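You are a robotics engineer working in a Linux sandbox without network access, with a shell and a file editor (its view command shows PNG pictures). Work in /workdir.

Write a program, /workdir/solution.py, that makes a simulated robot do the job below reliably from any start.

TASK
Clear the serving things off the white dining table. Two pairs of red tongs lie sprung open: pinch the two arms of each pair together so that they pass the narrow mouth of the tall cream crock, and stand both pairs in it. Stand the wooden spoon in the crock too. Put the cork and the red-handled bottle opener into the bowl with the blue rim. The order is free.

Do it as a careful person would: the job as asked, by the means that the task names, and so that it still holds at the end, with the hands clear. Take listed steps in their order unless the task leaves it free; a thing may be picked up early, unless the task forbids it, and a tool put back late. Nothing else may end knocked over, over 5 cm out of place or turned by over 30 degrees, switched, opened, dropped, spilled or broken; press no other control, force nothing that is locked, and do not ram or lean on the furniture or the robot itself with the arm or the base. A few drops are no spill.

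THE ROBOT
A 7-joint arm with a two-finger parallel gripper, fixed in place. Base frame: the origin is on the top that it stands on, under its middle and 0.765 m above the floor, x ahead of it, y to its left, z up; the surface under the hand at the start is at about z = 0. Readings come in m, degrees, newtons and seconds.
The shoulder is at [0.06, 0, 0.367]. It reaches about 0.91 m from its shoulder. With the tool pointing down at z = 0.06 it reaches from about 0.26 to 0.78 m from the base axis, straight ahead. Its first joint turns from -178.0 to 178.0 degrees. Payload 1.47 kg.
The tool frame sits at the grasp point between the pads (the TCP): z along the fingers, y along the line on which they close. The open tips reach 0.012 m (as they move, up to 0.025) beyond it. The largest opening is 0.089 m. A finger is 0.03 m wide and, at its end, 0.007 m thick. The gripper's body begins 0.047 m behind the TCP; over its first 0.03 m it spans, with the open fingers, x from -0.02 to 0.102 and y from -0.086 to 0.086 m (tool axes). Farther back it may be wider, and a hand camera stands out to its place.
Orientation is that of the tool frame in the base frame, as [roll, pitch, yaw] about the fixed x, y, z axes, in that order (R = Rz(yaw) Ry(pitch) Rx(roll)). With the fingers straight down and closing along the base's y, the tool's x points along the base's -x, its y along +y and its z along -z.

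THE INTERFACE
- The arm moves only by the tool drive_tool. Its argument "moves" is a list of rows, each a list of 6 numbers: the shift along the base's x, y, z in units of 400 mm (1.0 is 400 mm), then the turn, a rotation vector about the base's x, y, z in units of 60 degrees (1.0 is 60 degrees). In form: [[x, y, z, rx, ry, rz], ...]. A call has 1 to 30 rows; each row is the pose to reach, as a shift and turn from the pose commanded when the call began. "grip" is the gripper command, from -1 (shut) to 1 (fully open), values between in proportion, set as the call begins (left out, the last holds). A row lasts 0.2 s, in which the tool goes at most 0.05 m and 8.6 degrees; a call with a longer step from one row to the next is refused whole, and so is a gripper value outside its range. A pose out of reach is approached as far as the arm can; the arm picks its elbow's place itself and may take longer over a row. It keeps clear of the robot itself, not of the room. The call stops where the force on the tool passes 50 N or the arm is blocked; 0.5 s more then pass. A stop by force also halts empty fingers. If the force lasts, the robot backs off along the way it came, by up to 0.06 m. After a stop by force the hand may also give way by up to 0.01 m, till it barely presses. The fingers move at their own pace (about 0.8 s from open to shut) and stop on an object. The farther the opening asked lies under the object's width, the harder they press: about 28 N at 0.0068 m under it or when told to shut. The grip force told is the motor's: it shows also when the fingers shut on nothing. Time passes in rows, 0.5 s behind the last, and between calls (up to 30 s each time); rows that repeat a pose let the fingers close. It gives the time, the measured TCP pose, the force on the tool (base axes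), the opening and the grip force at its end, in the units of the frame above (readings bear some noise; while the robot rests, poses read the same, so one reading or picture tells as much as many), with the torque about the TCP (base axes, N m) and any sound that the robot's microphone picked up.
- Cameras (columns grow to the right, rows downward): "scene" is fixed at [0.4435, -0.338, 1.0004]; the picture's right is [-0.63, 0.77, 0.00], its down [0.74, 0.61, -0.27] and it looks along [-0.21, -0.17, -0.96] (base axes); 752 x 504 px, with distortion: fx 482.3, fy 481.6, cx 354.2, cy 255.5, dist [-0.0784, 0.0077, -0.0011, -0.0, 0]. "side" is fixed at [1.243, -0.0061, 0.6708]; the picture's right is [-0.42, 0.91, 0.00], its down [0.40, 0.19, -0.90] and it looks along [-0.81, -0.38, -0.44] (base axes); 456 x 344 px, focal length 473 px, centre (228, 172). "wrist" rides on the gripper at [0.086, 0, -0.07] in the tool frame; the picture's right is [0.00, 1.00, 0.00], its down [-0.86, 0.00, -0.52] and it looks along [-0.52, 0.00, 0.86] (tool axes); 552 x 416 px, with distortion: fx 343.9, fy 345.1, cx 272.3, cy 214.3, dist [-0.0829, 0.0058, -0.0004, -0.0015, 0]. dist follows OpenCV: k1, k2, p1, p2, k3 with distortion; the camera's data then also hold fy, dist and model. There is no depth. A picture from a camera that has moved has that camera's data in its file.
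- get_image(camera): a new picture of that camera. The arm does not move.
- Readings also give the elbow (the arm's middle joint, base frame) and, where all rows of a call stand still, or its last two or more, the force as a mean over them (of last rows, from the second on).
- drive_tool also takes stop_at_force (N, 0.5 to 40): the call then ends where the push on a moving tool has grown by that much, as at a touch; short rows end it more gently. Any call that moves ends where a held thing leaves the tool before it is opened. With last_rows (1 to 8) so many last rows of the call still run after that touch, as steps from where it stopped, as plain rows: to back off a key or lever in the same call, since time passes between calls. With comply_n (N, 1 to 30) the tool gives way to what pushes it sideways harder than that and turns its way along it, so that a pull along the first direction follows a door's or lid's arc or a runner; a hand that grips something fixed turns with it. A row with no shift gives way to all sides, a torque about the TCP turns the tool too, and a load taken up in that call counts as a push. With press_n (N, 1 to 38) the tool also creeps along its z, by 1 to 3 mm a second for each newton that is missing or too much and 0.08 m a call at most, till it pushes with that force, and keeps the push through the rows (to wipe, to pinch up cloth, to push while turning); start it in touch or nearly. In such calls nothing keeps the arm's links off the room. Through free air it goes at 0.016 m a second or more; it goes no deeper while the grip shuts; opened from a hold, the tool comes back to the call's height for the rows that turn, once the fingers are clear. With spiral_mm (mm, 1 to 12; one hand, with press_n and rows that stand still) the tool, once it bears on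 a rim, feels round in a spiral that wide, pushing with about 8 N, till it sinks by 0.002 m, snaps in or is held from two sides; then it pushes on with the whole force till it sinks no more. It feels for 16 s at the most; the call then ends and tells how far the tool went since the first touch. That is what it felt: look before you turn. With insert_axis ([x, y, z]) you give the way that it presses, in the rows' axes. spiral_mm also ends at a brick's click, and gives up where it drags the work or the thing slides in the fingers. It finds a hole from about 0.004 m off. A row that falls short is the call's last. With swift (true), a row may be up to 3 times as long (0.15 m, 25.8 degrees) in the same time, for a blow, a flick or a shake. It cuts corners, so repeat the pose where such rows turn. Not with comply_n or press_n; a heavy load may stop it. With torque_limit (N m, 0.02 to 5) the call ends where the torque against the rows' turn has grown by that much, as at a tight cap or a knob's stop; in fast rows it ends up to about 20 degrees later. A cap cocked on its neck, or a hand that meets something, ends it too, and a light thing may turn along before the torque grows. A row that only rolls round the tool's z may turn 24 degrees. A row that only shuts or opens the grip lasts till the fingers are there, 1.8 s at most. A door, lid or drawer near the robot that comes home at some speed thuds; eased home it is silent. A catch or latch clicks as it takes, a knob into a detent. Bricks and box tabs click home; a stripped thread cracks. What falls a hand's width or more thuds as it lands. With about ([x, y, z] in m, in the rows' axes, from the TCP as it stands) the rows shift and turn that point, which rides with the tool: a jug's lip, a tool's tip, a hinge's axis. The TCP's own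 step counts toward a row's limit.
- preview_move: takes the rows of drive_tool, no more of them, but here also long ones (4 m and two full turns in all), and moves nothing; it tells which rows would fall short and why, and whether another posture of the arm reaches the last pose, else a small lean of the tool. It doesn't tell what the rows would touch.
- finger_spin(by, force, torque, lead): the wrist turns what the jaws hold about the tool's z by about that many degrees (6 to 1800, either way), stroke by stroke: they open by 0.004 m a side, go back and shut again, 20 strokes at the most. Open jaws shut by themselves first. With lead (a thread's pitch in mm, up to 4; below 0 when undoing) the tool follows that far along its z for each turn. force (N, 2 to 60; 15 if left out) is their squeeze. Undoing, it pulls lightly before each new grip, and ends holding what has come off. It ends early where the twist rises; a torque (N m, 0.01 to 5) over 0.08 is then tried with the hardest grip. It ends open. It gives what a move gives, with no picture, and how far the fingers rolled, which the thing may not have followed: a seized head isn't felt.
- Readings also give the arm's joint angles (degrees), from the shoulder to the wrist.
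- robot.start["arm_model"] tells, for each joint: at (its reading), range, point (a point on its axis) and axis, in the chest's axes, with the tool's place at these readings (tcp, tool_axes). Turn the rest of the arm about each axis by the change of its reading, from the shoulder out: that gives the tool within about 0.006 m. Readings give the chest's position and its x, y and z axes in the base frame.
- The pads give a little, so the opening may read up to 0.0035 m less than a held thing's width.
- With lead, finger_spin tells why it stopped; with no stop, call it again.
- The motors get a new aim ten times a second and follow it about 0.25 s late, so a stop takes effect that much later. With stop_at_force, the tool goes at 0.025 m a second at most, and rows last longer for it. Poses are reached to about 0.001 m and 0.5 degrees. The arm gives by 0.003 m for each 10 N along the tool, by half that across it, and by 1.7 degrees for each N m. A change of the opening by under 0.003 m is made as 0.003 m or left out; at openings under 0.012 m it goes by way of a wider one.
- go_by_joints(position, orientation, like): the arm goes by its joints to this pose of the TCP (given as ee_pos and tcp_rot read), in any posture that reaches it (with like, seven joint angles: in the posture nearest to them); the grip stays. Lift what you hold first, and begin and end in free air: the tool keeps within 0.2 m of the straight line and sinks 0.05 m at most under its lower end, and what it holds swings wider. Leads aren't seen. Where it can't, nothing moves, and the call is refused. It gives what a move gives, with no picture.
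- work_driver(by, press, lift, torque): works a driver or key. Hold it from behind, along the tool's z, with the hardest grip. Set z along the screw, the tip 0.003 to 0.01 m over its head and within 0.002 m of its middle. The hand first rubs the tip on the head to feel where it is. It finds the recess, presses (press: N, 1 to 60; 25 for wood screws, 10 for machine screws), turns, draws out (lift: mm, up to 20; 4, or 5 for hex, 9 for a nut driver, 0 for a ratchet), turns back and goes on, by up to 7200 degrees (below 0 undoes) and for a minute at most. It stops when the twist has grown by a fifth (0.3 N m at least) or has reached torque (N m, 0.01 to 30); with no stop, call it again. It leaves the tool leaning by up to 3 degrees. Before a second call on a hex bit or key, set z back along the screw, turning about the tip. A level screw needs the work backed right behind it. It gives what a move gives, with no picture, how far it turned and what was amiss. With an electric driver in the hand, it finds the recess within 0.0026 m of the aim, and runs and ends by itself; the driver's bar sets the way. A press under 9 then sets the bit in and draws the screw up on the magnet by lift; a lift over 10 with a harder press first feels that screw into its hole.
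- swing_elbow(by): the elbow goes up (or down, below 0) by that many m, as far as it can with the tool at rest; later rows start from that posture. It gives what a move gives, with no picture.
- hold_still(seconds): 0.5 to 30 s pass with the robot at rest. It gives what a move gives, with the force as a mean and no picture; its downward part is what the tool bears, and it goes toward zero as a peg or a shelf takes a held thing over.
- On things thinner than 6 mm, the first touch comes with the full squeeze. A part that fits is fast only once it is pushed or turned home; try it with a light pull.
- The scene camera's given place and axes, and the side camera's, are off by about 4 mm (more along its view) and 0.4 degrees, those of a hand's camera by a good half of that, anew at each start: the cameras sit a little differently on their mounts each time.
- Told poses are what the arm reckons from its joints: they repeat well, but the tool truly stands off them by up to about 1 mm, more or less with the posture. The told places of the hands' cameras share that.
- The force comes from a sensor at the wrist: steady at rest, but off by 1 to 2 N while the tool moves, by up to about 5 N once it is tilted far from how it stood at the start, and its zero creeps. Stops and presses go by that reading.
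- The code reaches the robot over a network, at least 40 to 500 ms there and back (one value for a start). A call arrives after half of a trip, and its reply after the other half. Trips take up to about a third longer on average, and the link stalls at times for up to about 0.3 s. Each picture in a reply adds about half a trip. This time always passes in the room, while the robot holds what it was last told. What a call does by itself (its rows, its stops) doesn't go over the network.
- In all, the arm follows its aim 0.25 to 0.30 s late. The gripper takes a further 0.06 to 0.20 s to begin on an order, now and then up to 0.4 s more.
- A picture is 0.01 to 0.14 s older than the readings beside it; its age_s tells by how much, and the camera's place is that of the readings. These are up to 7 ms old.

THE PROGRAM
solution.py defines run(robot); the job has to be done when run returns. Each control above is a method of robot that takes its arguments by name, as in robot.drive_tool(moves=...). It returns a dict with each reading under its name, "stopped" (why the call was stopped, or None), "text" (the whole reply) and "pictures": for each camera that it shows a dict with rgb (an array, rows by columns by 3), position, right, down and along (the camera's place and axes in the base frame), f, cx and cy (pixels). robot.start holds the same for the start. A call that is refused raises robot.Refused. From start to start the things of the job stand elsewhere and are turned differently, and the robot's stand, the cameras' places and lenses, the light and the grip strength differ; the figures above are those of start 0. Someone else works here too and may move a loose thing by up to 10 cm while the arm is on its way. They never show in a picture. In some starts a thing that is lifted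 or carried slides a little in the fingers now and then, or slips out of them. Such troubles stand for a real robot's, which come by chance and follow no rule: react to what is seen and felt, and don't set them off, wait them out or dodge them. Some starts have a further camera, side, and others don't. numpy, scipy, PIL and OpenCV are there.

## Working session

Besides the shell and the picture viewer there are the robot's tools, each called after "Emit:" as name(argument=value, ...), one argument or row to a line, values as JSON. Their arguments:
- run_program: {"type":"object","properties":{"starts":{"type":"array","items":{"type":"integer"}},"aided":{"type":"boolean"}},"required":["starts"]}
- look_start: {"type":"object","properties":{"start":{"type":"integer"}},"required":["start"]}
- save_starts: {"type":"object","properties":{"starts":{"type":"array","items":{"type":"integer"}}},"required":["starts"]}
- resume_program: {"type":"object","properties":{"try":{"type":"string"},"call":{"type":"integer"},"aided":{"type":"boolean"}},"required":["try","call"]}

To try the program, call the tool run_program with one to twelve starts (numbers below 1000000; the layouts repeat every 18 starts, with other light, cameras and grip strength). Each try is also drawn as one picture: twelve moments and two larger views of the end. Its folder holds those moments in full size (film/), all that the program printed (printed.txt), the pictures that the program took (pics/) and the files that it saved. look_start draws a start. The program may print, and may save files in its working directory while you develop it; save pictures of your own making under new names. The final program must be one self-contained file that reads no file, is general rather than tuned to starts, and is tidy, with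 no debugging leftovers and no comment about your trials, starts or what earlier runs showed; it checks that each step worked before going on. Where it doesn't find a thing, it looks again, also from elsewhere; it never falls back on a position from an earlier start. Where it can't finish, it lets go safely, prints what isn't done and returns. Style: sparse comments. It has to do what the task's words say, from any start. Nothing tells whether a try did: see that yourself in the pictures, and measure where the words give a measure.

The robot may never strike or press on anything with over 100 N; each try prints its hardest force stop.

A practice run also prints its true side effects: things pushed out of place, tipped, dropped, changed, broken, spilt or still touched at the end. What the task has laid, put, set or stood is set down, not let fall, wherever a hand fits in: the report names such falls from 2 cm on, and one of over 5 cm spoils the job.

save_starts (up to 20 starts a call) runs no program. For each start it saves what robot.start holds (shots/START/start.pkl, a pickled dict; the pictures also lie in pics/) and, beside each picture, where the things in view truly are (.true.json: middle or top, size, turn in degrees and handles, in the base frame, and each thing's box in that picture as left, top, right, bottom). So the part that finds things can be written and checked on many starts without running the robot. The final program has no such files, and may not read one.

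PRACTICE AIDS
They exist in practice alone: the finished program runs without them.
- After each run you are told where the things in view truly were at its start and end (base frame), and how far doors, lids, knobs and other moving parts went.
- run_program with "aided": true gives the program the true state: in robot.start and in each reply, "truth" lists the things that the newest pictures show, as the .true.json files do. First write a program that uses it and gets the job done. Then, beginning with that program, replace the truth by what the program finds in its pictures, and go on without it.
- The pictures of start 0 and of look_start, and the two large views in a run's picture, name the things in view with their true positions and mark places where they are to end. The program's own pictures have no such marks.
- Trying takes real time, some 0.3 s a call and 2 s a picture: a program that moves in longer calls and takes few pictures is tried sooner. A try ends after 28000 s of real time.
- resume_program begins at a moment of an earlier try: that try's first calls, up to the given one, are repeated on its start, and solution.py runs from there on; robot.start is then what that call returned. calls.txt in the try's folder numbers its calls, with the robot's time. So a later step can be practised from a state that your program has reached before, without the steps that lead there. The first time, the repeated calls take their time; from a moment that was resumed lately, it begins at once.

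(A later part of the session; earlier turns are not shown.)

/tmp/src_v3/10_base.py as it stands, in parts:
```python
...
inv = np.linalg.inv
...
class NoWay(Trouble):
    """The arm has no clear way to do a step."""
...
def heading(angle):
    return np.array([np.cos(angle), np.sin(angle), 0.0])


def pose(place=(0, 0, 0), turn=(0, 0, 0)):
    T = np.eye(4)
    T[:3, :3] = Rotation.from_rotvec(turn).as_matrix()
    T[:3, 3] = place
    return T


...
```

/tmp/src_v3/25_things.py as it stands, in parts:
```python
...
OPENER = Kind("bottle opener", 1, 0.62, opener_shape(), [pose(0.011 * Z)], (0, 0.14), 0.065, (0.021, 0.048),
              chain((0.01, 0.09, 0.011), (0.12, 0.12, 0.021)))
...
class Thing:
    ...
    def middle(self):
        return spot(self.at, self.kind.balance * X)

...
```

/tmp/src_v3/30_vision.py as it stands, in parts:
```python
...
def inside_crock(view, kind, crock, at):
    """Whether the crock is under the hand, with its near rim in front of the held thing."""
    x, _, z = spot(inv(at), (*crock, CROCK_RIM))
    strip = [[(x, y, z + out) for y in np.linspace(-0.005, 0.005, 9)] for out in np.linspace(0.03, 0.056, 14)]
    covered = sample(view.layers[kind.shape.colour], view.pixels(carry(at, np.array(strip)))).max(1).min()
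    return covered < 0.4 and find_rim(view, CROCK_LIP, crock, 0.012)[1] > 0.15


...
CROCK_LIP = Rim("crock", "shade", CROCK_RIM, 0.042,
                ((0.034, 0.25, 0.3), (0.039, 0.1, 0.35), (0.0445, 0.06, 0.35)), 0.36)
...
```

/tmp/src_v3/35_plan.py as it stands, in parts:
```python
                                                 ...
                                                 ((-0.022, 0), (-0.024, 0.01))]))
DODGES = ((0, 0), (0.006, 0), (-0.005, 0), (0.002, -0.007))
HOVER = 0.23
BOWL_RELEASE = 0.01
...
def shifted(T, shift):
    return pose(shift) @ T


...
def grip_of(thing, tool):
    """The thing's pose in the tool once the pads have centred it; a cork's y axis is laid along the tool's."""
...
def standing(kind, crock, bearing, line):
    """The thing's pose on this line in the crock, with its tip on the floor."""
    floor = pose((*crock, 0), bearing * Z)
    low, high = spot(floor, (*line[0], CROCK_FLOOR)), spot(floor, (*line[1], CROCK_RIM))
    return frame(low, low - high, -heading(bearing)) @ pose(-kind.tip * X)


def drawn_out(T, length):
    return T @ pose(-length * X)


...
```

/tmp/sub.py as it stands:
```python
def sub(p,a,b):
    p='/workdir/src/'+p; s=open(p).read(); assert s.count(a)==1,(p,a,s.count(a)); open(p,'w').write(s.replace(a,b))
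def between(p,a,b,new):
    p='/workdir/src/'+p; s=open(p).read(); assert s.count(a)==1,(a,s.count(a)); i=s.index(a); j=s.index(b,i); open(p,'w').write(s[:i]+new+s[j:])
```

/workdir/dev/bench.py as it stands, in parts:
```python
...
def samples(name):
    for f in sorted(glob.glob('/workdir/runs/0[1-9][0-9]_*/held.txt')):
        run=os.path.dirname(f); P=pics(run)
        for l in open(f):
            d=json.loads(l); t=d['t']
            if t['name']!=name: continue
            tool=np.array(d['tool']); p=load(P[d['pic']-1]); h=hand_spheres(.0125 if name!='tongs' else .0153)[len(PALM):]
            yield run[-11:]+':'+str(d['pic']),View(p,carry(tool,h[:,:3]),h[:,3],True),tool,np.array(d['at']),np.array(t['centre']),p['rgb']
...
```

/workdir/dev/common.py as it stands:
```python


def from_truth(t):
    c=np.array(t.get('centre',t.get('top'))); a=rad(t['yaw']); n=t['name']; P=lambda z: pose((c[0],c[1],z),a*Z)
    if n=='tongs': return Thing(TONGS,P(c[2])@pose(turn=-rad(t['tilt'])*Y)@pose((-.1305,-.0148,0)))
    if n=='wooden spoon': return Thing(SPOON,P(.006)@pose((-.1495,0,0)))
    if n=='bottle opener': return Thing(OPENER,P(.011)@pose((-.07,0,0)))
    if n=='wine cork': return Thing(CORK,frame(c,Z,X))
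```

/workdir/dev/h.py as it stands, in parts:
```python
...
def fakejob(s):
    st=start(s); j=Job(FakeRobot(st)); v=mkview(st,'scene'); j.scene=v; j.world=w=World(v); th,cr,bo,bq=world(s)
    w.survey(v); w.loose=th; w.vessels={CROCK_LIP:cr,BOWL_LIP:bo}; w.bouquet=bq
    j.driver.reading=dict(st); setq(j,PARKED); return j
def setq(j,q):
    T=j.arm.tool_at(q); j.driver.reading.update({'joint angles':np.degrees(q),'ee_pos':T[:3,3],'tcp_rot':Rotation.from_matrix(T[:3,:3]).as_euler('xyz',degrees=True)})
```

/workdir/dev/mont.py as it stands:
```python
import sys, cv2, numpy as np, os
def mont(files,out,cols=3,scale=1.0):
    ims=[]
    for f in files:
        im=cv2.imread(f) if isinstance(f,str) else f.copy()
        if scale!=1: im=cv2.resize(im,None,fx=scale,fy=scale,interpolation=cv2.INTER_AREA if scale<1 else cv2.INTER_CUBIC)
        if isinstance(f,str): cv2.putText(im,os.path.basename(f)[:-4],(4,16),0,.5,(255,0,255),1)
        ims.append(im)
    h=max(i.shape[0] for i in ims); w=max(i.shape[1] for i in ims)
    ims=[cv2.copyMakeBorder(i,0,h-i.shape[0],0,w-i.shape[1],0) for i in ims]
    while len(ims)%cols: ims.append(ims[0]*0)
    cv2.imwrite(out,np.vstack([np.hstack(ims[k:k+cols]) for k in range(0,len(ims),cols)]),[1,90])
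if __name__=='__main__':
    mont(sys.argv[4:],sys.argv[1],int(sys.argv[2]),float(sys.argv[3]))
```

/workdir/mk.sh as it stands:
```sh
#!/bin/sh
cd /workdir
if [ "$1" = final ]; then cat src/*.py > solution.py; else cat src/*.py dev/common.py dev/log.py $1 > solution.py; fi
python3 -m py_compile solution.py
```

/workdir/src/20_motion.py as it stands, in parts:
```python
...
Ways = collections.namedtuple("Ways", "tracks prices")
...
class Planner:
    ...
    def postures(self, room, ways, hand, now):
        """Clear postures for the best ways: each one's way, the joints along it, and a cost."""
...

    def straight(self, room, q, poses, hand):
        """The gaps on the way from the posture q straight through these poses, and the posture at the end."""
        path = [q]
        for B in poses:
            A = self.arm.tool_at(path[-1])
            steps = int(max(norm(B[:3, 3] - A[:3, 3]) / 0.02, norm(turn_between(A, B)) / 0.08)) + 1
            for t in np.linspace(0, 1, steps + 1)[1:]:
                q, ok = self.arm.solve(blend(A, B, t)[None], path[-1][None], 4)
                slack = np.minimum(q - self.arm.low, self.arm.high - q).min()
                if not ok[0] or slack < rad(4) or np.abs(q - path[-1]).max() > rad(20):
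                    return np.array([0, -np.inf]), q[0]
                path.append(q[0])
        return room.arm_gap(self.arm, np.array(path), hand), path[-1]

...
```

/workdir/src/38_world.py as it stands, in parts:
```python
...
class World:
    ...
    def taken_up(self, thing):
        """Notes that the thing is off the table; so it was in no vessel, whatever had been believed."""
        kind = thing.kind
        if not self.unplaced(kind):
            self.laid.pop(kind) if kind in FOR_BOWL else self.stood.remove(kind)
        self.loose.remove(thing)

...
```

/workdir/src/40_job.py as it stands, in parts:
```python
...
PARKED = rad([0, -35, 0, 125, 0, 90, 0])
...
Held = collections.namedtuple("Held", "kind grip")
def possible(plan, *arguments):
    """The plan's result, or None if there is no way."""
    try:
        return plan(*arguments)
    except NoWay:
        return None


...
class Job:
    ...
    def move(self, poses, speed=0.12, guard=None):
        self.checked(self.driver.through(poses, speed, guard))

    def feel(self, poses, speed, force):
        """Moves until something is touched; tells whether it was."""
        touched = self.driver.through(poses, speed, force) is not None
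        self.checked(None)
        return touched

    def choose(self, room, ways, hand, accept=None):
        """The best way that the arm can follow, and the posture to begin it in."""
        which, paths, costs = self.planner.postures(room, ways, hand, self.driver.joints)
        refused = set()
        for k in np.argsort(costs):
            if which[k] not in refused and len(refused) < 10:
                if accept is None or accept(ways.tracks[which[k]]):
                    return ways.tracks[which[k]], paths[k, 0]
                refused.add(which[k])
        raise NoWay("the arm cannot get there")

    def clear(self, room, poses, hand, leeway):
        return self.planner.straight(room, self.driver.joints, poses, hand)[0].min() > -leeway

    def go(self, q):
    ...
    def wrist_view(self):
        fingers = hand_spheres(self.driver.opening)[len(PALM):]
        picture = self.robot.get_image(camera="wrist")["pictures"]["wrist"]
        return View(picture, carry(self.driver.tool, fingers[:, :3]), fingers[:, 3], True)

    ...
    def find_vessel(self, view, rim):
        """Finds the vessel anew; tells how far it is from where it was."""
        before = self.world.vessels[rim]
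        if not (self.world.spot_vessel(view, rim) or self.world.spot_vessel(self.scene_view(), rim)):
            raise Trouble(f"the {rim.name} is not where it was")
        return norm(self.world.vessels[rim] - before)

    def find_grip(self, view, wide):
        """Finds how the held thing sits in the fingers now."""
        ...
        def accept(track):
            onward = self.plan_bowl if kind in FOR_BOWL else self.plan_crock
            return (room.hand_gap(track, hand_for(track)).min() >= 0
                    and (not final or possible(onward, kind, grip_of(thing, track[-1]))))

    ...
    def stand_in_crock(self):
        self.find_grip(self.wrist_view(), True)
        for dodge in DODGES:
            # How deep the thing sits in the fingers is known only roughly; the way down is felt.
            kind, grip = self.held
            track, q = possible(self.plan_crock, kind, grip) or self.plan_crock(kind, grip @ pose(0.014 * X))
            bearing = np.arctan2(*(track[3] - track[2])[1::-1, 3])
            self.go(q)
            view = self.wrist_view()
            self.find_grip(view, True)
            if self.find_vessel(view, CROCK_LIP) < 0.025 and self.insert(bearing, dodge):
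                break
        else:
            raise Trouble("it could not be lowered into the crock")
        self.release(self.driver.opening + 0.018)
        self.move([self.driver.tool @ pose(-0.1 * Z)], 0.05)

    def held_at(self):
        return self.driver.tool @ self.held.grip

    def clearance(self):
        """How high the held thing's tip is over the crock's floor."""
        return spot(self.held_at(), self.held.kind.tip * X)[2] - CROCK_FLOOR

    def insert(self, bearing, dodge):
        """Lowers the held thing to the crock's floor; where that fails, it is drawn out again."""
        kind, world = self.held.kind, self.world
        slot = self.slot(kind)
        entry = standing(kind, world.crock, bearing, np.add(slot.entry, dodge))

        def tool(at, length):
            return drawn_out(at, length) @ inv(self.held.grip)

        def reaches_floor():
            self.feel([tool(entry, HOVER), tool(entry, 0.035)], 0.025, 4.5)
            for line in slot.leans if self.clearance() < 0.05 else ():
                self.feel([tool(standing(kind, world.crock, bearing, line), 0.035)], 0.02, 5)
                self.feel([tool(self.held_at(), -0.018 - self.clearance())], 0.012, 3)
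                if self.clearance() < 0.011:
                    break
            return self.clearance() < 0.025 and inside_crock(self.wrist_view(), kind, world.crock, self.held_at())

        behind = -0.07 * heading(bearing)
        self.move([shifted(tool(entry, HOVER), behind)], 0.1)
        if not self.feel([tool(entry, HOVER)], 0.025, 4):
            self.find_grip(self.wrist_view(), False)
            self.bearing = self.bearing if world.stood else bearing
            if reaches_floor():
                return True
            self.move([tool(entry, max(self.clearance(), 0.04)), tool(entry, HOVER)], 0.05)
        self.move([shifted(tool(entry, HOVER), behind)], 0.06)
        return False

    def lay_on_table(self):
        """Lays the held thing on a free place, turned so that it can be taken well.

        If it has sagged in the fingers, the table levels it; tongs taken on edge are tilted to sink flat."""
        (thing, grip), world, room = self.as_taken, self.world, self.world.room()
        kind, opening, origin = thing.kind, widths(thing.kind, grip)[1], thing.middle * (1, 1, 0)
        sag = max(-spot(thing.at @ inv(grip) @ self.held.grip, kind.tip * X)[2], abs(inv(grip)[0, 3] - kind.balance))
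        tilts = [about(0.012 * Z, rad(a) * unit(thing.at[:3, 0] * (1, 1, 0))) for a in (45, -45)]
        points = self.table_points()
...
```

```bash
cd /workdir && cat > /tmp/e4.py <<'EOF'
exec(open('/tmp/sub.py').read())
J='40_job.py'
sub('35_plan.py',"DODGES = ((0, 0), (0.006, 0), (-0.005, 0), (0.002, -0.007))\n","")
sub(J,"""        for dodge in DODGES:
""","""        ahead = 0
        for aside in (0, 0, 0, -0.006, 0.006):
""")
sub(J,"""            if self.find_vessel(view, CROCK_LIP) < 0.025 and self.insert(bearing, dodge):
                break
""","""            if self.find_vessel(view, CROCK_LIP) < 0.025:
                met = self.insert(bearing, (ahead, aside))
                if met == "floor":
                    break
                ahead += 0.008 if met == "rim" else -0.006
""")
between(J,"    def insert(self, bearing, dodge):","    def lay_on_table",'''    def insert(self, bearing, dodge):
        """Lowers the held thing into the crock; tells what it met. Short of the floor it is drawn out again."""
        kind, world = self.held.kind, self.world
        slot = self.slot(kind)
        entry = standing(kind, world.crock, bearing, np.add(slot.entry, dodge))

        def tool(at, length):
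            return drawn_out(at, length) @ inv(self.held.grip)

        def lower():
            self.feel([tool(entry, HOVER), tool(entry, 0.035)], 0.025, 4.5)
            for line in slot.leans if self.clearance() < 0.05 else ():
                self.feel([tool(standing(kind, world.crock, bearing, line), 0.035)], 0.02, 5)
                self.feel([tool(self.held_at(), -0.018 - self.clearance())], 0.012, 3)
                if self.clearance() < 0.011:
                    break
            if self.clearance() >= 0.025:
                return "contents" if self.clearance() < 0.16 else "rim"
            return "floor" if inside_crock(self.wrist_view(), kind, world.crock, self.held_at()) else "rim"

        met, behind = "contents", -0.07 * heading(bearing)
        self.move([shifted(tool(entry, HOVER), behind)], 0.1)
        if not self.feel([tool(entry, HOVER)], 0.025, 4):
            self.find_grip(self.wrist_view(), False)
            self.bearing = self.bearing if world.stood else bearing
            met = lower()
            if met == "floor":
                return met
            self.move([tool(entry, max(self.clearance(), 0.04)), tool(entry, HOVER)], 0.05)
        self.move([shifted(tool(entry, HOVER), behind)], 0.06)
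        return met

''')
EOF
python3 /tmp/e4.py; ./mk.sh; for f in runs/0[23][0-9]_start{12,30,48,66,84,102,120,138,228,246}/log.txt; do [ -f $f ] && echo $f $(grep -E ' take ' $f | awk '{k=$4; sub(/@.*/,"",k); print k, $(NF-2)}' | tr '\n' ' '); done; sed -n '/clear_away bottle/,/set_down/p' runs/030_start246/log.txt | head -32 | cut -c1-150 | sed 's/  */ /g'
```

```text
runs/027_start120/log.txt bottl True bottl True cork True cork True woode True woode False take it woode False take it woode False take it tongs True tongs True
runs/029_start138/log.txt bottl True cork True cork True woode True woode True tongs True tongs True tongs False tongs True
runs/030_start246/log.txt bottl False bottl True cork True woode True tongs True tongs True
 24.3 c14 clear_away bottle opener 0
 24.3 c14 take bottl@[ 0.0303 -0.5708 0.011 ] yaw134.5 el0.0 False . .
 24.3 c15 SLOW 14 rssMB 450
 47.3 c20 -> go [-48. 82. -74. 70. 62. 84. 113.] off[-1. -2. 3. 0. -3. -2. 1.] 
 47.3 c21 drive_tool grip p [ 0.0722 -0.6129 0.098 ] w 0.0483 F [0.4, 0.9, -0.3]
 49.1 c22 pic 6 wrist
 49.1 c22 -> refind bottl@[ 0.0305 -0.5666 0.011 ] yaw134.9 el0.0 e(-1,3,-0d) 
 53.2 c25 pic 7 wrist
 53.2 c25 between_pads True e(-1,3,-0d)
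 53.2 c25 lift bottl@[ 0.0305 -0.5666 0.011 ] yaw134.9 el0.0 .
 53.2 c26 drive_tool grip p [ 0.0623 -0.5984 0.0293] w 0.0228 F [-0.2, 1.0, 0.0]
 57.1 c27 lay_on_table
 57.1 c27 !! lay_on_table NoWay the arm cannot get there
 57.1 c27 !! clear_away NoWay the arm cannot get there
 57.1 c27 recover
 57.1 c27 withdraw
 57.1 c27 lay_on_table
 57.1 c27 !! lay_on_table NoWay the arm cannot get there
 57.1 c27 withdraw
 57.1 c27 lay_on_table
 68.1 c32 REFUSED go_by_joints it found no way there; nothing moved
 70.8 c35 REFUSED go_by_joints it found no way there; nothing moved
 73.9 c37 -> go [ -44. 60. -57. 80. -143. -60. -116.] off[ 0. 1. -2. -0. 2. -1. -1.] 
 79.3 c39 drive_tool stopped in row 12: the force on the tool p [ 0.1305 -0.4969 0.0293] w 0.0228 F [-0.4, 0.6, 0.0]
 82.2 c39 -> set_down -0.0020 F[-0.4 0.6 0. ] 
 93.4 c46 clear_away bottle opener 2
 93.4 c46 take bottl@[ 0.0885 -0.5123 0.011 ] yaw-163.7 el0.0 True . .
 93.4 c47 SLOW 17 rssMB 450
 118.0 c51 -> go [ -41. 79. -76. 84. -113. -67. -135.] off[ 0. 0. -1. 0. 1. -0. -1.] 
 118.0 c52 drive_tool grip p [ 0.1024 -0.5081 0.0985] w 0.0476 F [-0.2, 0.9, -0.4]
 119.2 c53 pic 9 wrist
 119.2 c53 -> refind bottl@[ 0.0867 -0.508 0.011 ] yaw-164.3 el0.0 e(-3,1,-0d) 
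```

```bash
cd /workdir && sed -n '50,80p' dev/h.py; cat /tmp/r6.py | head -30; nproc; free -g | head -2; sed -n 1,22p runs/030_start246/log.txt | cut -c1-190 | sed 's/  */ /g' | grep -E 'survey|align|spot_v'
```

```text
def fakejob(s):
    st=start(s); j=Job(FakeRobot(st)); v=mkview(st,'scene'); j.scene=v; j.world=w=World(v); th,cr,bo,bq=world(s)
    w.survey(v); w.loose=th; w.vessels={CROCK_LIP:cr,BOWL_LIP:bo}; w.bouquet=bq
    j.driver.reading=dict(st); setq(j,PARKED); return j
def setq(j,q):
    T=j.arm.tool_at(q); j.driver.reading.update({'joint angles':np.degrees(q),'ee_pos':T[:3,3],'tcp_rot':Rotation.from_matrix(T[:3,:3]).as_euler('xyz',degrees=True)})
import sys; sys.path.insert(0,'/workdir/dev')
exec(open('/workdir/dev/h.py').read())
def th(kind,m,yaw): return Thing(kind,pose(m,rad(yaw)*Z)@pose(-kind.balance*X))
rng=np.random.default_rng(0); res=collections.Counter()
for s in (8,5,3,12):
    j=fakejob(s); w=j.world; w.stood=[SPOON]; w.loose=[]
    for kind,near,rest in ((TONGS,'crock',0),(SPOON,'crock',0),(OPENER,'bowl',0),(CORK,'bowl',1),(CORK,'crock',1),(OPENER,'crock',0),(TONGS,'crock',1)):
        n=0
        while n<6:
            c=w.crock if near=='crock' else w.bowl
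            t=Thing(kind,pose(np.r_[c+rng.uniform(-.17,.17,2),0],rng.uniform(0,7)*Z)@kind.rests[rest]); cl=t.cloud
            d=norm(cl[:,:2]-c,axis=1).min()-(.057 if near=='crock' else .052)
            if not 0<d<.015 or not w.on_table(cl[:,:2],.0).all() or (len(w.clutter) and cKDTree(w.clutter[:,:2]).query(cl[:,:2])[0].min()<.005): continue
            o=w.bowl if near=='crock' else w.crock
            if norm(cl[:,:2]-o,axis=1).min()<.06: continue
            n+=1; w.loose=[t]; w.stood=[SPOON]*(kind is TONGS)
            ok=bool(possible(j.plan_grip,t,False) or (kind in FOR_BOWL and possible(j.plan_grip,t,True)))
            res[kind.name,near,rest,'n']+=1; res[kind.name,near,rest,'ok']+=ok
            if not ok: print(s,kind.name,near,rest,'mid',t.middle[:2].round(3),'r',norm(t.middle[:2]).round(2),'rel',(inv(t.at)@np.r_[c,t.at[2,3],1])[:3].round(3),flush=True)
print({k[:3]:(v,res[k[:3]+('n',)]) for k,v in res.items() if k[3]=='ok'})
2
               total        used        free      shared  buff/cache   available
Mem:               3           0           3           0           0           3
 5.3 c4 -> spot_vessel crock True e[-4. -2.] 
 5.3 c4 -> spot_vessel bowl True e[-6. 0.] 
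 5.3 c4 -> survey lost [] stood [] laid [] clutter 373 | ton e(-10,-4,-0d) | ton e(-10,-4,-0d) | woo e(-8,-0,0d) | bot e(-6,2,-0d) cpu4
 5.3 c4 align_cameras
 15.3 c7 -> spot_vessel crock True e[ 1. -4.] 
 19.3 c10 -> spot_vessel bowl True e[-2. -3.] 
 19.3 c10 -> align_cameras [ 0.0047 -0.0028 0. ] 
```

```bash
cd /workdir && cat > /tmp/f1.py <<'EOF'
import sys; sys.path.insert(0,'/workdir/dev')
exec(open('/workdir/dev/h.py').read())
new=gripping
for s in map(int,sys.argv[1:]):
    j=fakejob(s); w=j.world; b0=w.bouquet.copy(); t0=[t for t in w.loose if t.kind is OPENER][0]; out=[]
    for mode in (0,1):
        globals()['gripping']=new if mode else (lambda *o:new(o[-1]))
        rng=np.random.default_rng(s); r=''; c=time.process_time()
        for k in range(4):
            w.bouquet=b0+rng.normal(0,.008,2); t=Thing(OPENER,pose(np.r_[rng.normal(0,.004,2),0])@t0.at); w.loose=[x for x in w.loose if x.kind is not OPENER]+[t]
            r+='T' if possible(j.plan_grip,t,True) else 'f'
        out.append(f'{r} {(time.process_time()-c)/4:.0f}s')
    print(s,t0.middle[:2].round(2),out,flush=True)
EOF
export OMP_NUM_THREADS=1 OPENBLAS_NUM_THREADS=1; (python3 /tmp/f1.py 12 0 2 5 & python3 /tmp/f1.py 3 10 14 17; wait) 2>&1 | tail -20
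```

```text
12 [ 0.03 -0.57] ['TTTT 10s', 'TfTT 10s']
3 [ 0.42 -0.38] ['fTTT 12s', 'fTTT 13s']
0 [ 0.07 -0.6 ] ['TTTT 8s', 'TTTT 9s']
10 [-0.   -0.53] ['TTTT 13s', 'TTTT 13s']
2 [ 0.07 -0.6 ] ['TTTT 9s', 'TTTT 9s']
14 [-0.   -0.53] ['TTTT 12s', 'TTTT 13s']
5 [-0.   -0.53] ['TTTT 12s', 'TTTT 12s']
17 [ 0.03 -0.57] ['TTfT 10s', 'TTfT 10s']
```

```bash
cd /workdir && cat > /tmp/e5.py <<'EOF'
exec(open('/tmp/sub.py').read())
J='40_job.py'
between(J,"        which, paths, costs = self.planner.postures(room, ways, hand, self.driver.joints)\n","    def clear(self",'''        refused = set()
        for way, q in self.planner.offers(room, ways, hand, self.driver.joints):
            if way not in refused:
                if accept is None or accept(ways.tracks[way]):
                    return ways.tracks[way], q
                refused.add(way)
                if len(refused) == 14:
                    break
        raise NoWay("the arm cannot get there")

''')
sub('20_motion.py',"    def straight(self",'''    def offers(self, room, ways, hand, now):
        """Ways with a posture to begin them in: first from the cheapest, then from ever wider samples."""
        for share in (1, 0.5, 0.15, 0.04):
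            prices = np.where(self.rng.random(len(ways.prices)) < share, ways.prices, np.inf)
            which, paths, costs = self.postures(room, Ways(ways.tracks, prices), hand, now)
            yield from ((which[k], paths[k, 0]) for k in np.argsort(costs))

    def straight(self''')
EOF
python3 /tmp/e5.py; cat > /tmp/f1.py <<'EOF'
import sys; sys.path.insert(0,'/workdir/dev')
exec(open('/workdir/dev/h.py').read())
oc=Job.choose
def ch(self,room,ways,hand,accept=None):
    if accept is None: return oc(self,room,ways,hand)
    n=[0]
    def acc(t): n[0]+=1; return accept(t)
    try: return oc(self,room,ways,hand,acc)
    finally: N.append(n[0])
Job.choose=ch
for s in map(int,sys.argv[1:]):
    j=fakejob(s); w=j.world; b0=w.bouquet.copy(); t0=[t for t in w.loose if t.kind is OPENER][0]; N=[]
    rng=np.random.default_rng(s); r=''; c=time.process_time()
    for k in range(8):
        w.bouquet=b0+rng.normal(0,.008,2); t=Thing(OPENER,pose(np.r_[rng.normal(0,.004,2),0])@t0.at); w.loose=[x for x in w.loose if x.kind is not OPENER]+[t]
        r+='T' if possible(j.plan_grip,t,True) else 'f'
    print(s,t0.middle[:2].round(2),r,N,f'{(time.process_time()-c)/8:.0f}s',flush=True)
EOF
export OMP_NUM_THREADS=1 OPENBLAS_NUM_THREADS=1; (python3 /tmp/f1.py 12 5 & python3 /tmp/f1.py 3 17; wait) 2>&1 | tail -20
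```

```text
12 [ 0.03 -0.57] TTTTTTTT [1, 1, 1, 1, 1, 1, 1, 1] 12s
3 [ 0.42 -0.38] TTTTTTTT [1, 1, 1, 1, 1, 1, 1, 1] 14s
5 [-0.   -0.53] TTTTTTTT [1, 1, 1, 1, 1, 1, 1, 1] 13s
17 [ 0.03 -0.57] TTTTTTTT [1, 1, 1, 1, 1, 1, 1, 1] 12s
```

```bash
cd /workdir && cat > /tmp/f2.py <<'EOF'
import sys; sys.path.insert(0,'/workdir/dev')
exec(open('/workdir/dev/h.py').read())
class Done(Exception): pass
def go(self,q): raise Done
Job.go=go
for s in map(int,sys.argv[1:]):
    j=fakejob(s); w=j.world; all_=list(w.loose); out=[]
    for t in all_:
        w.loose=list(all_); j.held=None; setq(j,PARKED); c=time.process_time()
        p=possible(j.plan_grip,t,False)
        if not p: out.append(t.kind.name[:3]+':nogrip'); continue
        track,q=p; g=grip_of(t,track[-1]); setq(j,q); j.held=Held(t.kind,g); j.as_taken=Thing(t.kind,track[-1]@g),g; w.taken_up(t)
        try: j.lay_on_table()
        except Done: r='ok'
        except NoWay: r='NOWAY'
        out.append(f'{t.kind.name[:3]}:{r} {time.process_time()-c:.0f}s')
    print(s,out,flush=True)
EOF
export OMP_NUM_THREADS=1 OPENBLAS_NUM_THREADS=1; (python3 /tmp/f2.py 12 5 3 6 0 & python3 /tmp/r6.py; wait) 2>&1 | tail -30
```

```text
5 cork crock 1 mid [ 0.47  -0.585] r 0.75 rel [ 0.051 -0.072  0.   ]
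5 cork crock 1 mid [ 0.369 -0.617] r 0.72 rel [0.084 0.007 0.   ]
5 bottle opener crock 0 mid [ 0.44  -0.599] r 0.74 rel [0.031 0.068 0.   ]
5 ['cor:ok 7s', 'bot:ok 13s', 'woo:ok 3s', 'ton:ok 1s', 'ton:ok 1s']
3 bottle opener bowl 0 mid [ 0.76  -0.395] r 0.86 rel [ 0.009 -0.063  0.   ]
3 bottle opener bowl 0 mid [ 0.745 -0.426] r 0.86 rel [ 0.056 -0.064  0.   ]
3 cork bowl 1 mid [ 0.752 -0.463] r 0.88 rel [-0.081 -0.022  0.   ]
3 cork bowl 1 mid [ 0.678 -0.501] r 0.84 rel [ 0.041 -0.07   0.   ]
3 cork bowl 1 mid [ 0.704 -0.491] r 0.86 rel [0.075 0.001 0.   ]
3 cork bowl 1 mid [ 0.76  -0.416] r 0.87 rel [-0.026 -0.075  0.   ]
3 cork crock 1 mid [ 0.774 -0.075] r 0.78 rel [-0.019  0.071  0.   ]
3 cork crock 1 mid [ 0.784 -0.07 ] r 0.79 rel [0.062 0.057 0.   ]
3 bottle opener crock 0 mid [ 0.815 -0.108] r 0.82 rel [-0.025  0.062  0.   ]
3 tongs crock 1 mid [ 0.793 -0.262] r 0.83 rel [-0.06   0.006  0.048]
3 ['cor:ok 5s', 'bot:ok 16s', 'woo:ok 2s', 'ton:ok 2s', 'ton:ok 2s']
12 bottle opener bowl 0 mid [ 0.28  -0.815] r 0.86 rel [-0.021  0.056  0.   ]
12 bottle opener bowl 0 mid [ 0.319 -0.782] r 0.84 rel [ 0.195 -0.037  0.   ]
12 cork bowl 1 mid [ 0.204 -0.841] r 0.87 rel [0.004 0.066 0.   ]
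12 cork bowl 1 mid [ 0.255 -0.805] r 0.84 rel [-0.042  0.063  0.   ]
12 cork bowl 1 mid [ 0.229 -0.837] r 0.87 rel [0.007 0.074 0.   ]
12 cork bowl 1 mid [ 0.134 -0.824] r 0.84 rel [ 0.014 -0.067  0.   ]
12 cork crock 1 mid [ 0.293 -0.696] r 0.76 rel [-0.065  0.056  0.   ]
12 cork crock 1 mid [ 0.399 -0.707] r 0.81 rel [-0.053 -0.065  0.   ]
12 cork crock 1 mid [ 0.304 -0.701] r 0.76 rel [0.077 0.029 0.   ]
12 cork crock 1 mid [ 0.333 -0.717] r 0.79 rel [-0.053  0.064  0.   ]
12 bottle opener crock 0 mid [ 0.415 -0.738] r 0.85 rel [0.143 0.09  0.   ]
12 bottle opener crock 0 mid [ 0.358 -0.709] r 0.79 rel [ 0.073 -0.073  0.   ]
{('tongs', 'crock', 0): (24, 24), ('wooden spoon', 'crock', 0): (23, 24), ('bottle opener', 'bowl', 0): (15, 24), ('cork', 'bowl', 1): (7, 24), ('cork', 'crock', 1): (15, 24), ('bottle opener', 'crock', 0): (20, 24), ('tongs', 'crock', 1): (23, 24)}
6 ['cor:nogrip', 'bot:ok 10s', 'woo:ok 2s', 'ton:ok 2s', 'ton:ok 1s']
0 ['cor:ok 8s', 'bot:ok 9s', 'woo:ok 2s', 'ton:ok 1s', 'ton:ok 1s']
```

```bash
cd /workdir && ./mk.sh
```

```text
(no output)
```

Emit:
run_program(
  starts=[252,253,255,256,257,266,267,268,269],
  aided=true,
)

```text
start 252: the program ran to its end; ended at 349 s after 155 calls; force stops 0; side effects: none; picture: runs/031_start252/film.png
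truly, at the start (base frame, m): wine cork middle [0.552, -0.615, 0.022], turned 37.0 degrees; breakfast bowl middle [0.219, -0.813, 0.033], turned 135.0 degrees; bottle opener middle [0.064, -0.601, 0.012], turned 135.0 degrees; wooden spoon middle [0.219, -0.615, 0.008], turned -135.0 degrees; crock top [0.466, -0.667, 0.005], turned -153.0 degrees; tongs middle [0.446, -0.381, 0.013], turned -135.0 degrees; tongs middle [0.276, -0.388, 0.015], turned -131.0 degrees
truly, at the end (base frame, m): wine cork middle [0.225, -0.795, 0.029], turned 1.0 degrees; breakfast bowl middle [0.219, -0.813, 0.033], turned 135.0 degrees; bottle opener middle [0.24, -0.81, 0.054], turned -166.0 degrees; wooden spoon middle [0.474, -0.69, 0.15], turned 46.0 degrees; tongs middle [0.458, -0.68, 0.14], turned 119.0 degrees; tongs middle [0.447, -0.656, 0.14], turned 21.0 degrees
truly, parts that move: remote channel button slides from 0 (shut) to 2 (open) mm: -0 at the start, -0 to -0 on the way, -0 at the end; remote power button slides from 0 (shut) to 2 (open) mm: -0 at the start, -0 to -0 on the way, -0 at the end
All done.

start 253: the program ran to its end; ended at 416 s after 196 calls; force stops 0; side effects: none; picture: runs/031_start253/film.png
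truly, at the start (base frame, m): wine cork middle [0.394, -0.429, 0.022], turned 47.0 degrees; breakfast bowl middle [0.184, -0.778, 0.033], turned 135.0 degrees; bottle opener middle [0.028, -0.566, 0.012], turned 135.0 degrees; wooden spoon middle [0.184, -0.58, 0.008], turned -135.0 degrees; crock top [0.456, -0.622, 0.005], turned -77.0 degrees; tongs middle [0.41, -0.346, 0.013], turned -135.0 degrees; tongs middle [0.283, -0.304, 0.015], turned -135.0 degrees; utensil crock middle [0.456, -0.622, 0.101], turned -77.0 degrees; tied bouquet middle [-0.007, -0.332, 0.214], turned 135.0 degrees; remote channel button middle [0.594, -0.507, 0.022], slid to -0.0 (shut 0.0, open 0.002); television remote middle [0.587, -0.488, 0.009], turned -160.0 degrees; remote power button middle [0.607, -0.544, 0.022], slid to -0.0 (shut 0.0, open 0.002)
truly, at the end (base frame, m): wine cork middle [0.207, -0.786, 0.032], turned 5.0 degrees; breakfast bowl middle [0.186, -0.778, 0.033], turned 135.0 degrees; bottle opener middle [0.169, -0.802, 0.051], turned -118.0 degrees; wooden spoon middle [0.459, -0.641, 0.153], turned 147.0 degrees; tongs middle [0.465, -0.596, 0.145], turned -129.0 degrees; tongs middle [0.446, -0.619, 0.142], turned 137.0 degrees
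truly, parts that move: remote channel button slides from 0 (shut) to 2 (open) mm: -0 at the start, -0 to -0 on the way, -0 at the end; remote power button slides from 0 (shut) to 2 (open) mm: -0 at the start, -0 to -0 on the way, -0 at the end
tongs: it slipped out of the fingers
All done.

start 255: the program ran to its end; ended at 338 s after 158 calls; force stops 0; side effects: none; picture: runs/031_start255/film.png
truly, at the start (base frame, m): wine cork middle [0.64, 0.013, 0.022], turned -147.0 degrees; breakfast bowl middle [0.68, -0.42, 0.033], turned 180.0 degrees; bottle opener middle [0.42, -0.38, 0.012], turned 180.0 degrees; wooden spoon middle [0.54, -0.28, 0.008], turned -90.0 degrees; tongs middle [0.535, 0.045, 0.013], turned -90.0 degrees; tongs middle [0.415, -0.015, 0.015], turned -90.0 degrees; tied bouquet middle [0.23, -0.24, 0.214], turned 180.0 degrees; glass vase middle [0.23, -0.24, 0.118], turned 180.0 degrees; utensil crock middle [0.706, -0.103, 0.101], turned -95.0 degrees
truly, at the end (base frame, m): wine cork middle [0.703, -0.409, 0.032], turned 155.0 degrees; breakfast bowl middle [0.682, -0.418, 0.033], turned 179.0 degrees; bottle opener middle [0.687, -0.443, 0.051], turned -77.0 degrees; wooden spoon middle [0.734, -0.088, 0.154], turned -66.0 degrees; tongs middle [0.685, -0.109, 0.141], turned 55.0 degrees; tongs middle [0.706, -0.122, 0.141], turned 141.0 degrees
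truly, parts that move: remote channel button slides from 0 (shut) to 2 (open) mm: -0 at the start, -0 to -0 on the way, -0 at the end; remote power button slides from 0 (shut) to 2 (open) mm: -0 at the start, -0 to -0 on the way, -0 at the end
All done.

start 256: the program ran to its end; ended at 360 s after 160 calls; force stops 0; side effects: none; picture: runs/031_start256/film.png
truly, at the start (base frame, m): wine cork middle [0.424, -0.455, 0.022], turned -82.0 degrees; breakfast bowl middle [0.184, -0.778, 0.033], turned 135.0 degrees; bottle opener middle [0.028, -0.566, 0.012], turned 135.0 degrees; wooden spoon middle [0.184, -0.58, 0.008], turned -135.0 degrees; crock top [0.419, -0.61, 0.005], turned -6.0 degrees; tongs middle [0.41, -0.346, 0.013], turned -135.0 degrees; tongs middle [0.283, -0.304, 0.015], turned -135.0 degrees; utensil crock middle [0.419, -0.61, 0.101], turned -6.0 degrees; tied bouquet middle [-0.007, -0.332, 0.214], turned 135.0 degrees; television remote middle [0.587, -0.488, 0.009], turned -160.0 degrees; remote channel button middle [0.594, -0.507, 0.022], slid to -0.0 (shut 0.0, open 0.002)
truly, at the end (base frame, m): wine cork middle [0.175, -0.757, 0.032], turned -133.0 degrees; breakfast bowl middle [0.184, -0.777, 0.033], turned 136.0 degrees; bottle opener middle [0.165, -0.79, 0.05], turned -146.0 degrees; wooden spoon middle [0.439, -0.622, 0.153], turned 152.0 degrees; crock top [0.418, -0.608, 0.005], turned -8.0 degrees; tongs middle [0.41, -0.618, 0.142], turned 134.0 degrees; tongs middle [0.406, -0.59, 0.143], turned -121.0 degrees; tied bouquet middle [-0.007, -0.332, 0.214], turned 135.0 degrees; glass vase middle [-0.007, -0.332, 0.118], turned 135.0 degrees
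truly, parts that move: remote channel button slides from 0 (shut) to 2 (open) mm: -0 at the start, -0 to -0 on the way, -0 at the end; remote power button slides from 0 (shut) to 2 (open) mm: -0 at the start, -0 to -0 on the way, -0 at the end
All done.

start 257: the program ran to its end; ended at 360 s after 157 calls; force stops 0; side effects: none; picture: runs/031_start257/film.png
truly, at the start (base frame, m): wine cork middle [0.32, -0.464, 0.022], turned -2.0 degrees; breakfast bowl middle [0.148, -0.742, 0.033], turned 135.0 degrees; bottle opener middle [-0.007, -0.53, 0.012], turned 135.0 degrees; wooden spoon middle [0.148, -0.544, 0.008], turned -135.0 degrees; crock top [0.396, -0.537, 0.005], turned -139.0 degrees; tongs middle [0.375, -0.311, 0.013], turned -135.0 degrees; tongs middle [0.247, -0.268, 0.015], turned -135.0 degrees; tied bouquet middle [-0.042, -0.297, 0.214], turned 135.0 degrees; glass vase middle [-0.042, -0.297, 0.118], turned 135.0 degrees; utensil crock middle [0.396, -0.537, 0.101], turned -139.0 degrees
truly, at the end (base frame, m): wine cork middle [0.151, -0.719, 0.034], turned 20.0 degrees; breakfast bowl middle [0.146, -0.744, 0.033], turned 130.0 degrees; bottle opener middle [0.123, -0.741, 0.053], turned -17.0 degrees; wooden spoon middle [0.413, -0.553, 0.152], turned -177.0 degrees; tongs middle [0.378, -0.519, 0.14], turned -4.0 degrees; tongs middle [0.38, -0.542, 0.14], turned 103.0 degrees; tied bouquet middle [-0.042, -0.297, 0.214], turned 135.0 degrees
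truly, parts that move: remote channel button slides from 0 (shut) to 2 (open) mm: -0 at the start, -0 to -0 on the way, -0 at the end; remote power button slides from 0 (shut) to 2 (open) mm: -0 at the start, -0 to -0 on the way, -0 at the end
All done.

start 266: the program ran to its end; ended at 355 s after 175 calls; force stops 0; side effects: none; picture: runs/031_start266/film.png
truly, at the start (base frame, m): wine cork middle [0.31, -0.482, 0.022], turned -130.0 degrees; breakfast bowl middle [0.148, -0.742, 0.033], turned 135.0 degrees; bottle opener middle [-0.007, -0.53, 0.012], turned 135.0 degrees; wooden spoon middle [0.148, -0.544, 0.008], turned -135.0 degrees; tongs middle [0.375, -0.311, 0.013], turned -135.0 degrees; tongs middle [0.247, -0.268, 0.015], turned -135.0 degrees; tied bouquet middle [-0.042, -0.297, 0.214], turned 135.0 degrees; glass vase middle [-0.042, -0.297, 0.118], turned 135.0 degrees
truly, at the end (base frame, m): wine cork middle [0.168, -0.762, 0.029], turned -161.0 degrees; breakfast bowl middle [0.15, -0.746, 0.033], turned 139.0 degrees; bottle opener middle [0.128, -0.763, 0.05], turned -119.0 degrees; wooden spoon middle [0.457, -0.553, 0.154], turned 170.0 degrees; tongs middle [0.421, -0.549, 0.141], turned 94.0 degrees; tongs middle [0.416, -0.528, 0.141], turned 2.0 degrees; tied bouquet middle [-0.042, -0.297, 0.214], turned 135.0 degrees
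truly, parts that move: remote channel button slides from 0 (shut) to 2 (open) mm: -0 at the start, -0 to -0 on the way, -0 at the end; remote power button slides from 0 (shut) to 2 (open) mm: -0 at the start, -0 to -0 on the way, -0 at the end
All done.

start 267: the program ran to its end; ended at 379 s after 183 calls; force stops 1, the hardest at 120 N; side effects: none; picture: runs/031_start267/film.png
truly, at the start (base frame, m): wine cork middle [0.489, -0.571, 0.022], turned -121.0 degrees; breakfast bowl middle [0.148, -0.742, 0.033], turned 135.0 degrees; bottle opener middle [-0.007, -0.53, 0.012], turned 135.0 degrees; wooden spoon middle [0.148, -0.544, 0.008], turned -135.0 degrees; crock top [0.339, -0.535, 0.005], turned 109.0 degrees; tongs middle [0.375, -0.311, 0.013], turned -135.0 degrees; tongs middle [0.198, -0.309, 0.015], turned 47.0 degrees; tied bouquet middle [-0.042, -0.297, 0.214], turned 135.0 degrees; glass vase middle [-0.042, -0.297, 0.118], turned 135.0 degrees
truly, at the end (base frame, m): wine cork middle [0.129, -0.737, 0.029], turned -152.0 degrees; breakfast bowl middle [0.148, -0.742, 0.033], turned 135.0 degrees; bottle opener middle [0.138, -0.766, 0.05], turned -124.0 degrees; wooden spoon middle [0.356, -0.558, 0.151], turned 161.0 degrees; tongs middle [0.331, -0.538, 0.14], turned 82.0 degrees; tongs middle [0.336, -0.517, 0.146], turned -10.0 degrees; tied bouquet middle [-0.042, -0.297, 0.214], turned 135.0 degrees; glass vase middle [-0.042, -0.297, 0.118], turned 135.0 degrees
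truly, parts that move: remote channel button slides from 0 (shut) to 2 (open) mm: -0 at the start, -0 to -0 on the way, -0 at the end; remote power button slides from 0 (shut) to 2 (open) mm: -0 at the start, -0 to -0 on the way, -0 at the end
tongs: the arm was stopped (the force on the tool passed its limit at 120 N (the readings are from after the stop); the commanded pose is now the measured one)
All done.

start 268: the program ran to its end; ended at 339 s after 154 calls; force stops 0; side effects: none; picture: runs/031_start268/film.png
truly, at the start (base frame, m): wine cork middle [0.412, -0.477, 0.022], turned 91.0 degrees; breakfast bowl middle [0.184, -0.778, 0.033], turned 135.0 degrees; bottle opener middle [0.028, -0.566, 0.012], turned 135.0 degrees; wooden spoon middle [0.184, -0.58, 0.008], turned -135.0 degrees; crock top [0.46, -0.6, 0.005], turned -32.0 degrees; tongs middle [0.41, -0.346, 0.013], turned -135.0 degrees; tongs middle [0.283, -0.304, 0.015], turned -135.0 degrees; tied bouquet middle [-0.007, -0.332, 0.214], turned 135.0 degrees; glass vase middle [-0.007, -0.332, 0.118], turned 135.0 degrees
truly, at the end (base frame, m): wine cork middle [0.163, -0.767, 0.029], turned 23.0 degrees; breakfast bowl middle [0.184, -0.778, 0.033], turned 135.0 degrees; bottle opener middle [0.172, -0.8, 0.05], turned -116.0 degrees; wooden spoon middle [0.481, -0.614, 0.153], turned 166.0 degrees; tongs middle [0.446, -0.606, 0.14], turned 104.0 degrees; tongs middle [0.444, -0.585, 0.141], turned -55.0 degrees; tied bouquet middle [-0.007, -0.332, 0.214], turned 135.0 degrees
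truly, parts that move: remote channel button slides from 0 (shut) to 2 (open) mm: -0 at the start, -0 to -0 on the way, -0 at the end; remote power button slides from 0 (shut) to 2 (open) mm: -0 at the start, -0 to -0 on the way, -0 at the end
All done.

start 269: the program ran to its end; ended at 448 s after 176 calls; force stops 0; side effects: none; picture: runs/031_start269/film.png
truly, at the start (base frame, m): wine cork middle [0.405, -0.538, 0.022], turned 145.0 degrees; breakfast bowl middle [0.184, -0.778, 0.033], turned 135.0 degrees; bottle opener middle [0.028, -0.566, 0.012], turned 135.0 degrees; wooden spoon middle [0.184, -0.58, 0.008], turned -135.0 degrees; tongs middle [0.41, -0.346, 0.013], turned -135.0 degrees; tongs middle [0.283, -0.304, 0.015], turned -135.0 degrees; tied bouquet middle [-0.007, -0.332, 0.214], turned 135.0 degrees; glass vase middle [-0.007, -0.332, 0.118], turned 135.0 degrees
truly, at the end (base frame, m): wine cork middle [0.201, -0.786, 0.018], turned 159.0 degrees; breakfast bowl middle [0.188, -0.777, 0.033], turned 134.0 degrees; bottle opener middle [0.177, -0.802, 0.051], turned -103.0 degrees; wooden spoon middle [0.535, -0.67, 0.153], turned 166.0 degrees; tongs middle [0.495, -0.643, 0.14], turned 15.0 degrees; tongs middle [0.505, -0.667, 0.14], turned 116.0 degrees
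truly, parts that move: remote power button slides from 0 (shut) to 2 (open) mm: -0 at the start, -0 to -0 on the way, -0 at the end; remote channel button slides from 0 (shut) to 2 (open) mm: -0 at the start, -0 to -0 on the way, -0 at the end
bottle opener: it slipped out of the fingers
wooden spoon: it slipped out of the fingers
All done.
```

```bash
cd /workdir && n=$(grep -n 'passed its limit\|the arm was stopped' runs/031_start267/log.txt | head -1 | cut -d: -f1); sed -n "$((n-16)),$((n+22))p" runs/031_start267/log.txt | sed 's/  */ /g' | cut -c1-200; grep -h 'force stops\|hardest' -r runs/031_start267/printed.txt
```

```text
 265.2 c130 lift tongs@[ 0.2016 -0.3257 0.015 ] yaw47.1 el0.0 .
 265.2 c131 drive_tool grip p [ 0.2048 -0.3294 0.0334] w 0.0124 F [-0.1, -0.1, 0.1]
 269.8 c132 lay_on_table
 273.6 c133 -> go [-35. 21. -16. 129. -2. 44. 63.] off[ 1. 0. -1. -0. 0. 0. 0.] 
 277.2 c135 drive_tool stopped in row 11: the force on the tool p [ 0.2991 -0.3343 0.0329] w 0.0124 F [-0.2, -0.1, -0.4]
 280.0 c135 -> set_down -0.0025 F[-0.2 -0.1 -0.4] 
 280.0 c136 drive_tool grip p [ 0.299 -0.3348 0.0328] w 0.0696 F [-0.4, -0.3, 0.0]
 288.1 c138 -> go [-30. -35. 0. 125. 0. 90. 63.] off[ 8. -0. -6. -0. -3. 0. 4.] 
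 288.1 c139 pic 34 scene
 288.1 c139 -> spot_vessel crock True [ 0.3422 -0.5356] 
 288.1 c139 -> spot_vessel bowl True e[ 1. -3.] 
 288.1 c139 -> spot_in_bowl bottle opener True 
 288.1 c139 -> spot_in_bowl cork True 
 288.1 c139 -> survey lost [] stood ['wooden spoon', 'tongs'] laid ['bottle opener', 'cork'] clutter 262 | ton e(-0,3,0d) cpu3
 288.1 c139 clear_away tongs 0
 288.1 c139 take tongs@[ 0.2897 -0.3341 0.015 ] yaw68.4 el0.0 True . .
 298.1 c144 go_by_joints the force on the tool passed its limit a p [ 0.2367 -0.4508 0.1241] w 0.0696 F [-0.4, -0.3, 0.2]
 299.4 c144 -> swing [-88. 38. 16. 105. 7. 59. 33.] off[ 2. -3. -3. -2. 1. 4. -2.] dev0.032 
 299.4 c144 !! go Trouble the arm was stopped (the force on the tool passed its limit at 120 N (the readings are from after the stop); the commanded pose is now the measured one)
 299.4 c144 !! take Trouble the arm was stopped (the force on the tool passed its limit at 120 N (the readings are from after the stop); the commanded pose is now the measured one)
 299.4 c144 !! clear_away Trouble the arm was stopped (the force on the tool passed its limit at 120 N (the readings are from after the stop); the commanded pose is now the measured one)
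 299.4 c144 recover
 299.4 c144 withdraw
 308.8 c149 -> go [-70. -35. 0. 125. 0. 90. 32.] off[ 2. -0. -1. 0. -0. -0. 1.] 
 308.8 c150 pic 35 scene
 308.8 c150 -> spot_vessel crock True [ 0.3469 -0.5358] 
 308.8 c150 -> spot_vessel bowl True e[ 1. -3.] 
 308.8 c150 -> spot_in_bowl bottle opener True 
 308.8 c150 -> spot_in_bowl cork True 
 308.8 c150 -> survey lost [] stood ['wooden spoon', 'tongs'] laid ['bottle opener', 'cork'] clutter 260 | ton e(0,4,0d) cpu4
 308.8 c150 clear_away tongs 1
 308.8 c150 take tongs@[ 0.2904 -0.3326 0.015 ] yaw68.3 el0.0 True . .
 317.1 c151 -> go [-81. 37. 8. 105. 12. 59. 30.] off[ 10. -0. -11. -0. 8. 2. -5.] 
 317.1 c152 drive_tool grip p [ 0.2474 -0.4399 0.0956] w 0.0516 F [-0.4, 0.0, -0.4]
 318.6 c153 pic 36 wrist
 318.6 c153 -> refind tongs@[ 0.2909 -0.3336 0.015 ] yaw68.1 el0.0 e(1,3,0d) 
 322.8 c156 pic 37 wrist
 322.8 c156 between_pads True e(1,3,0d)
 322.8 c156 lift tongs@[ 0.2909 -0.3336 0.015 ] yaw68.1 el0.0 .
```

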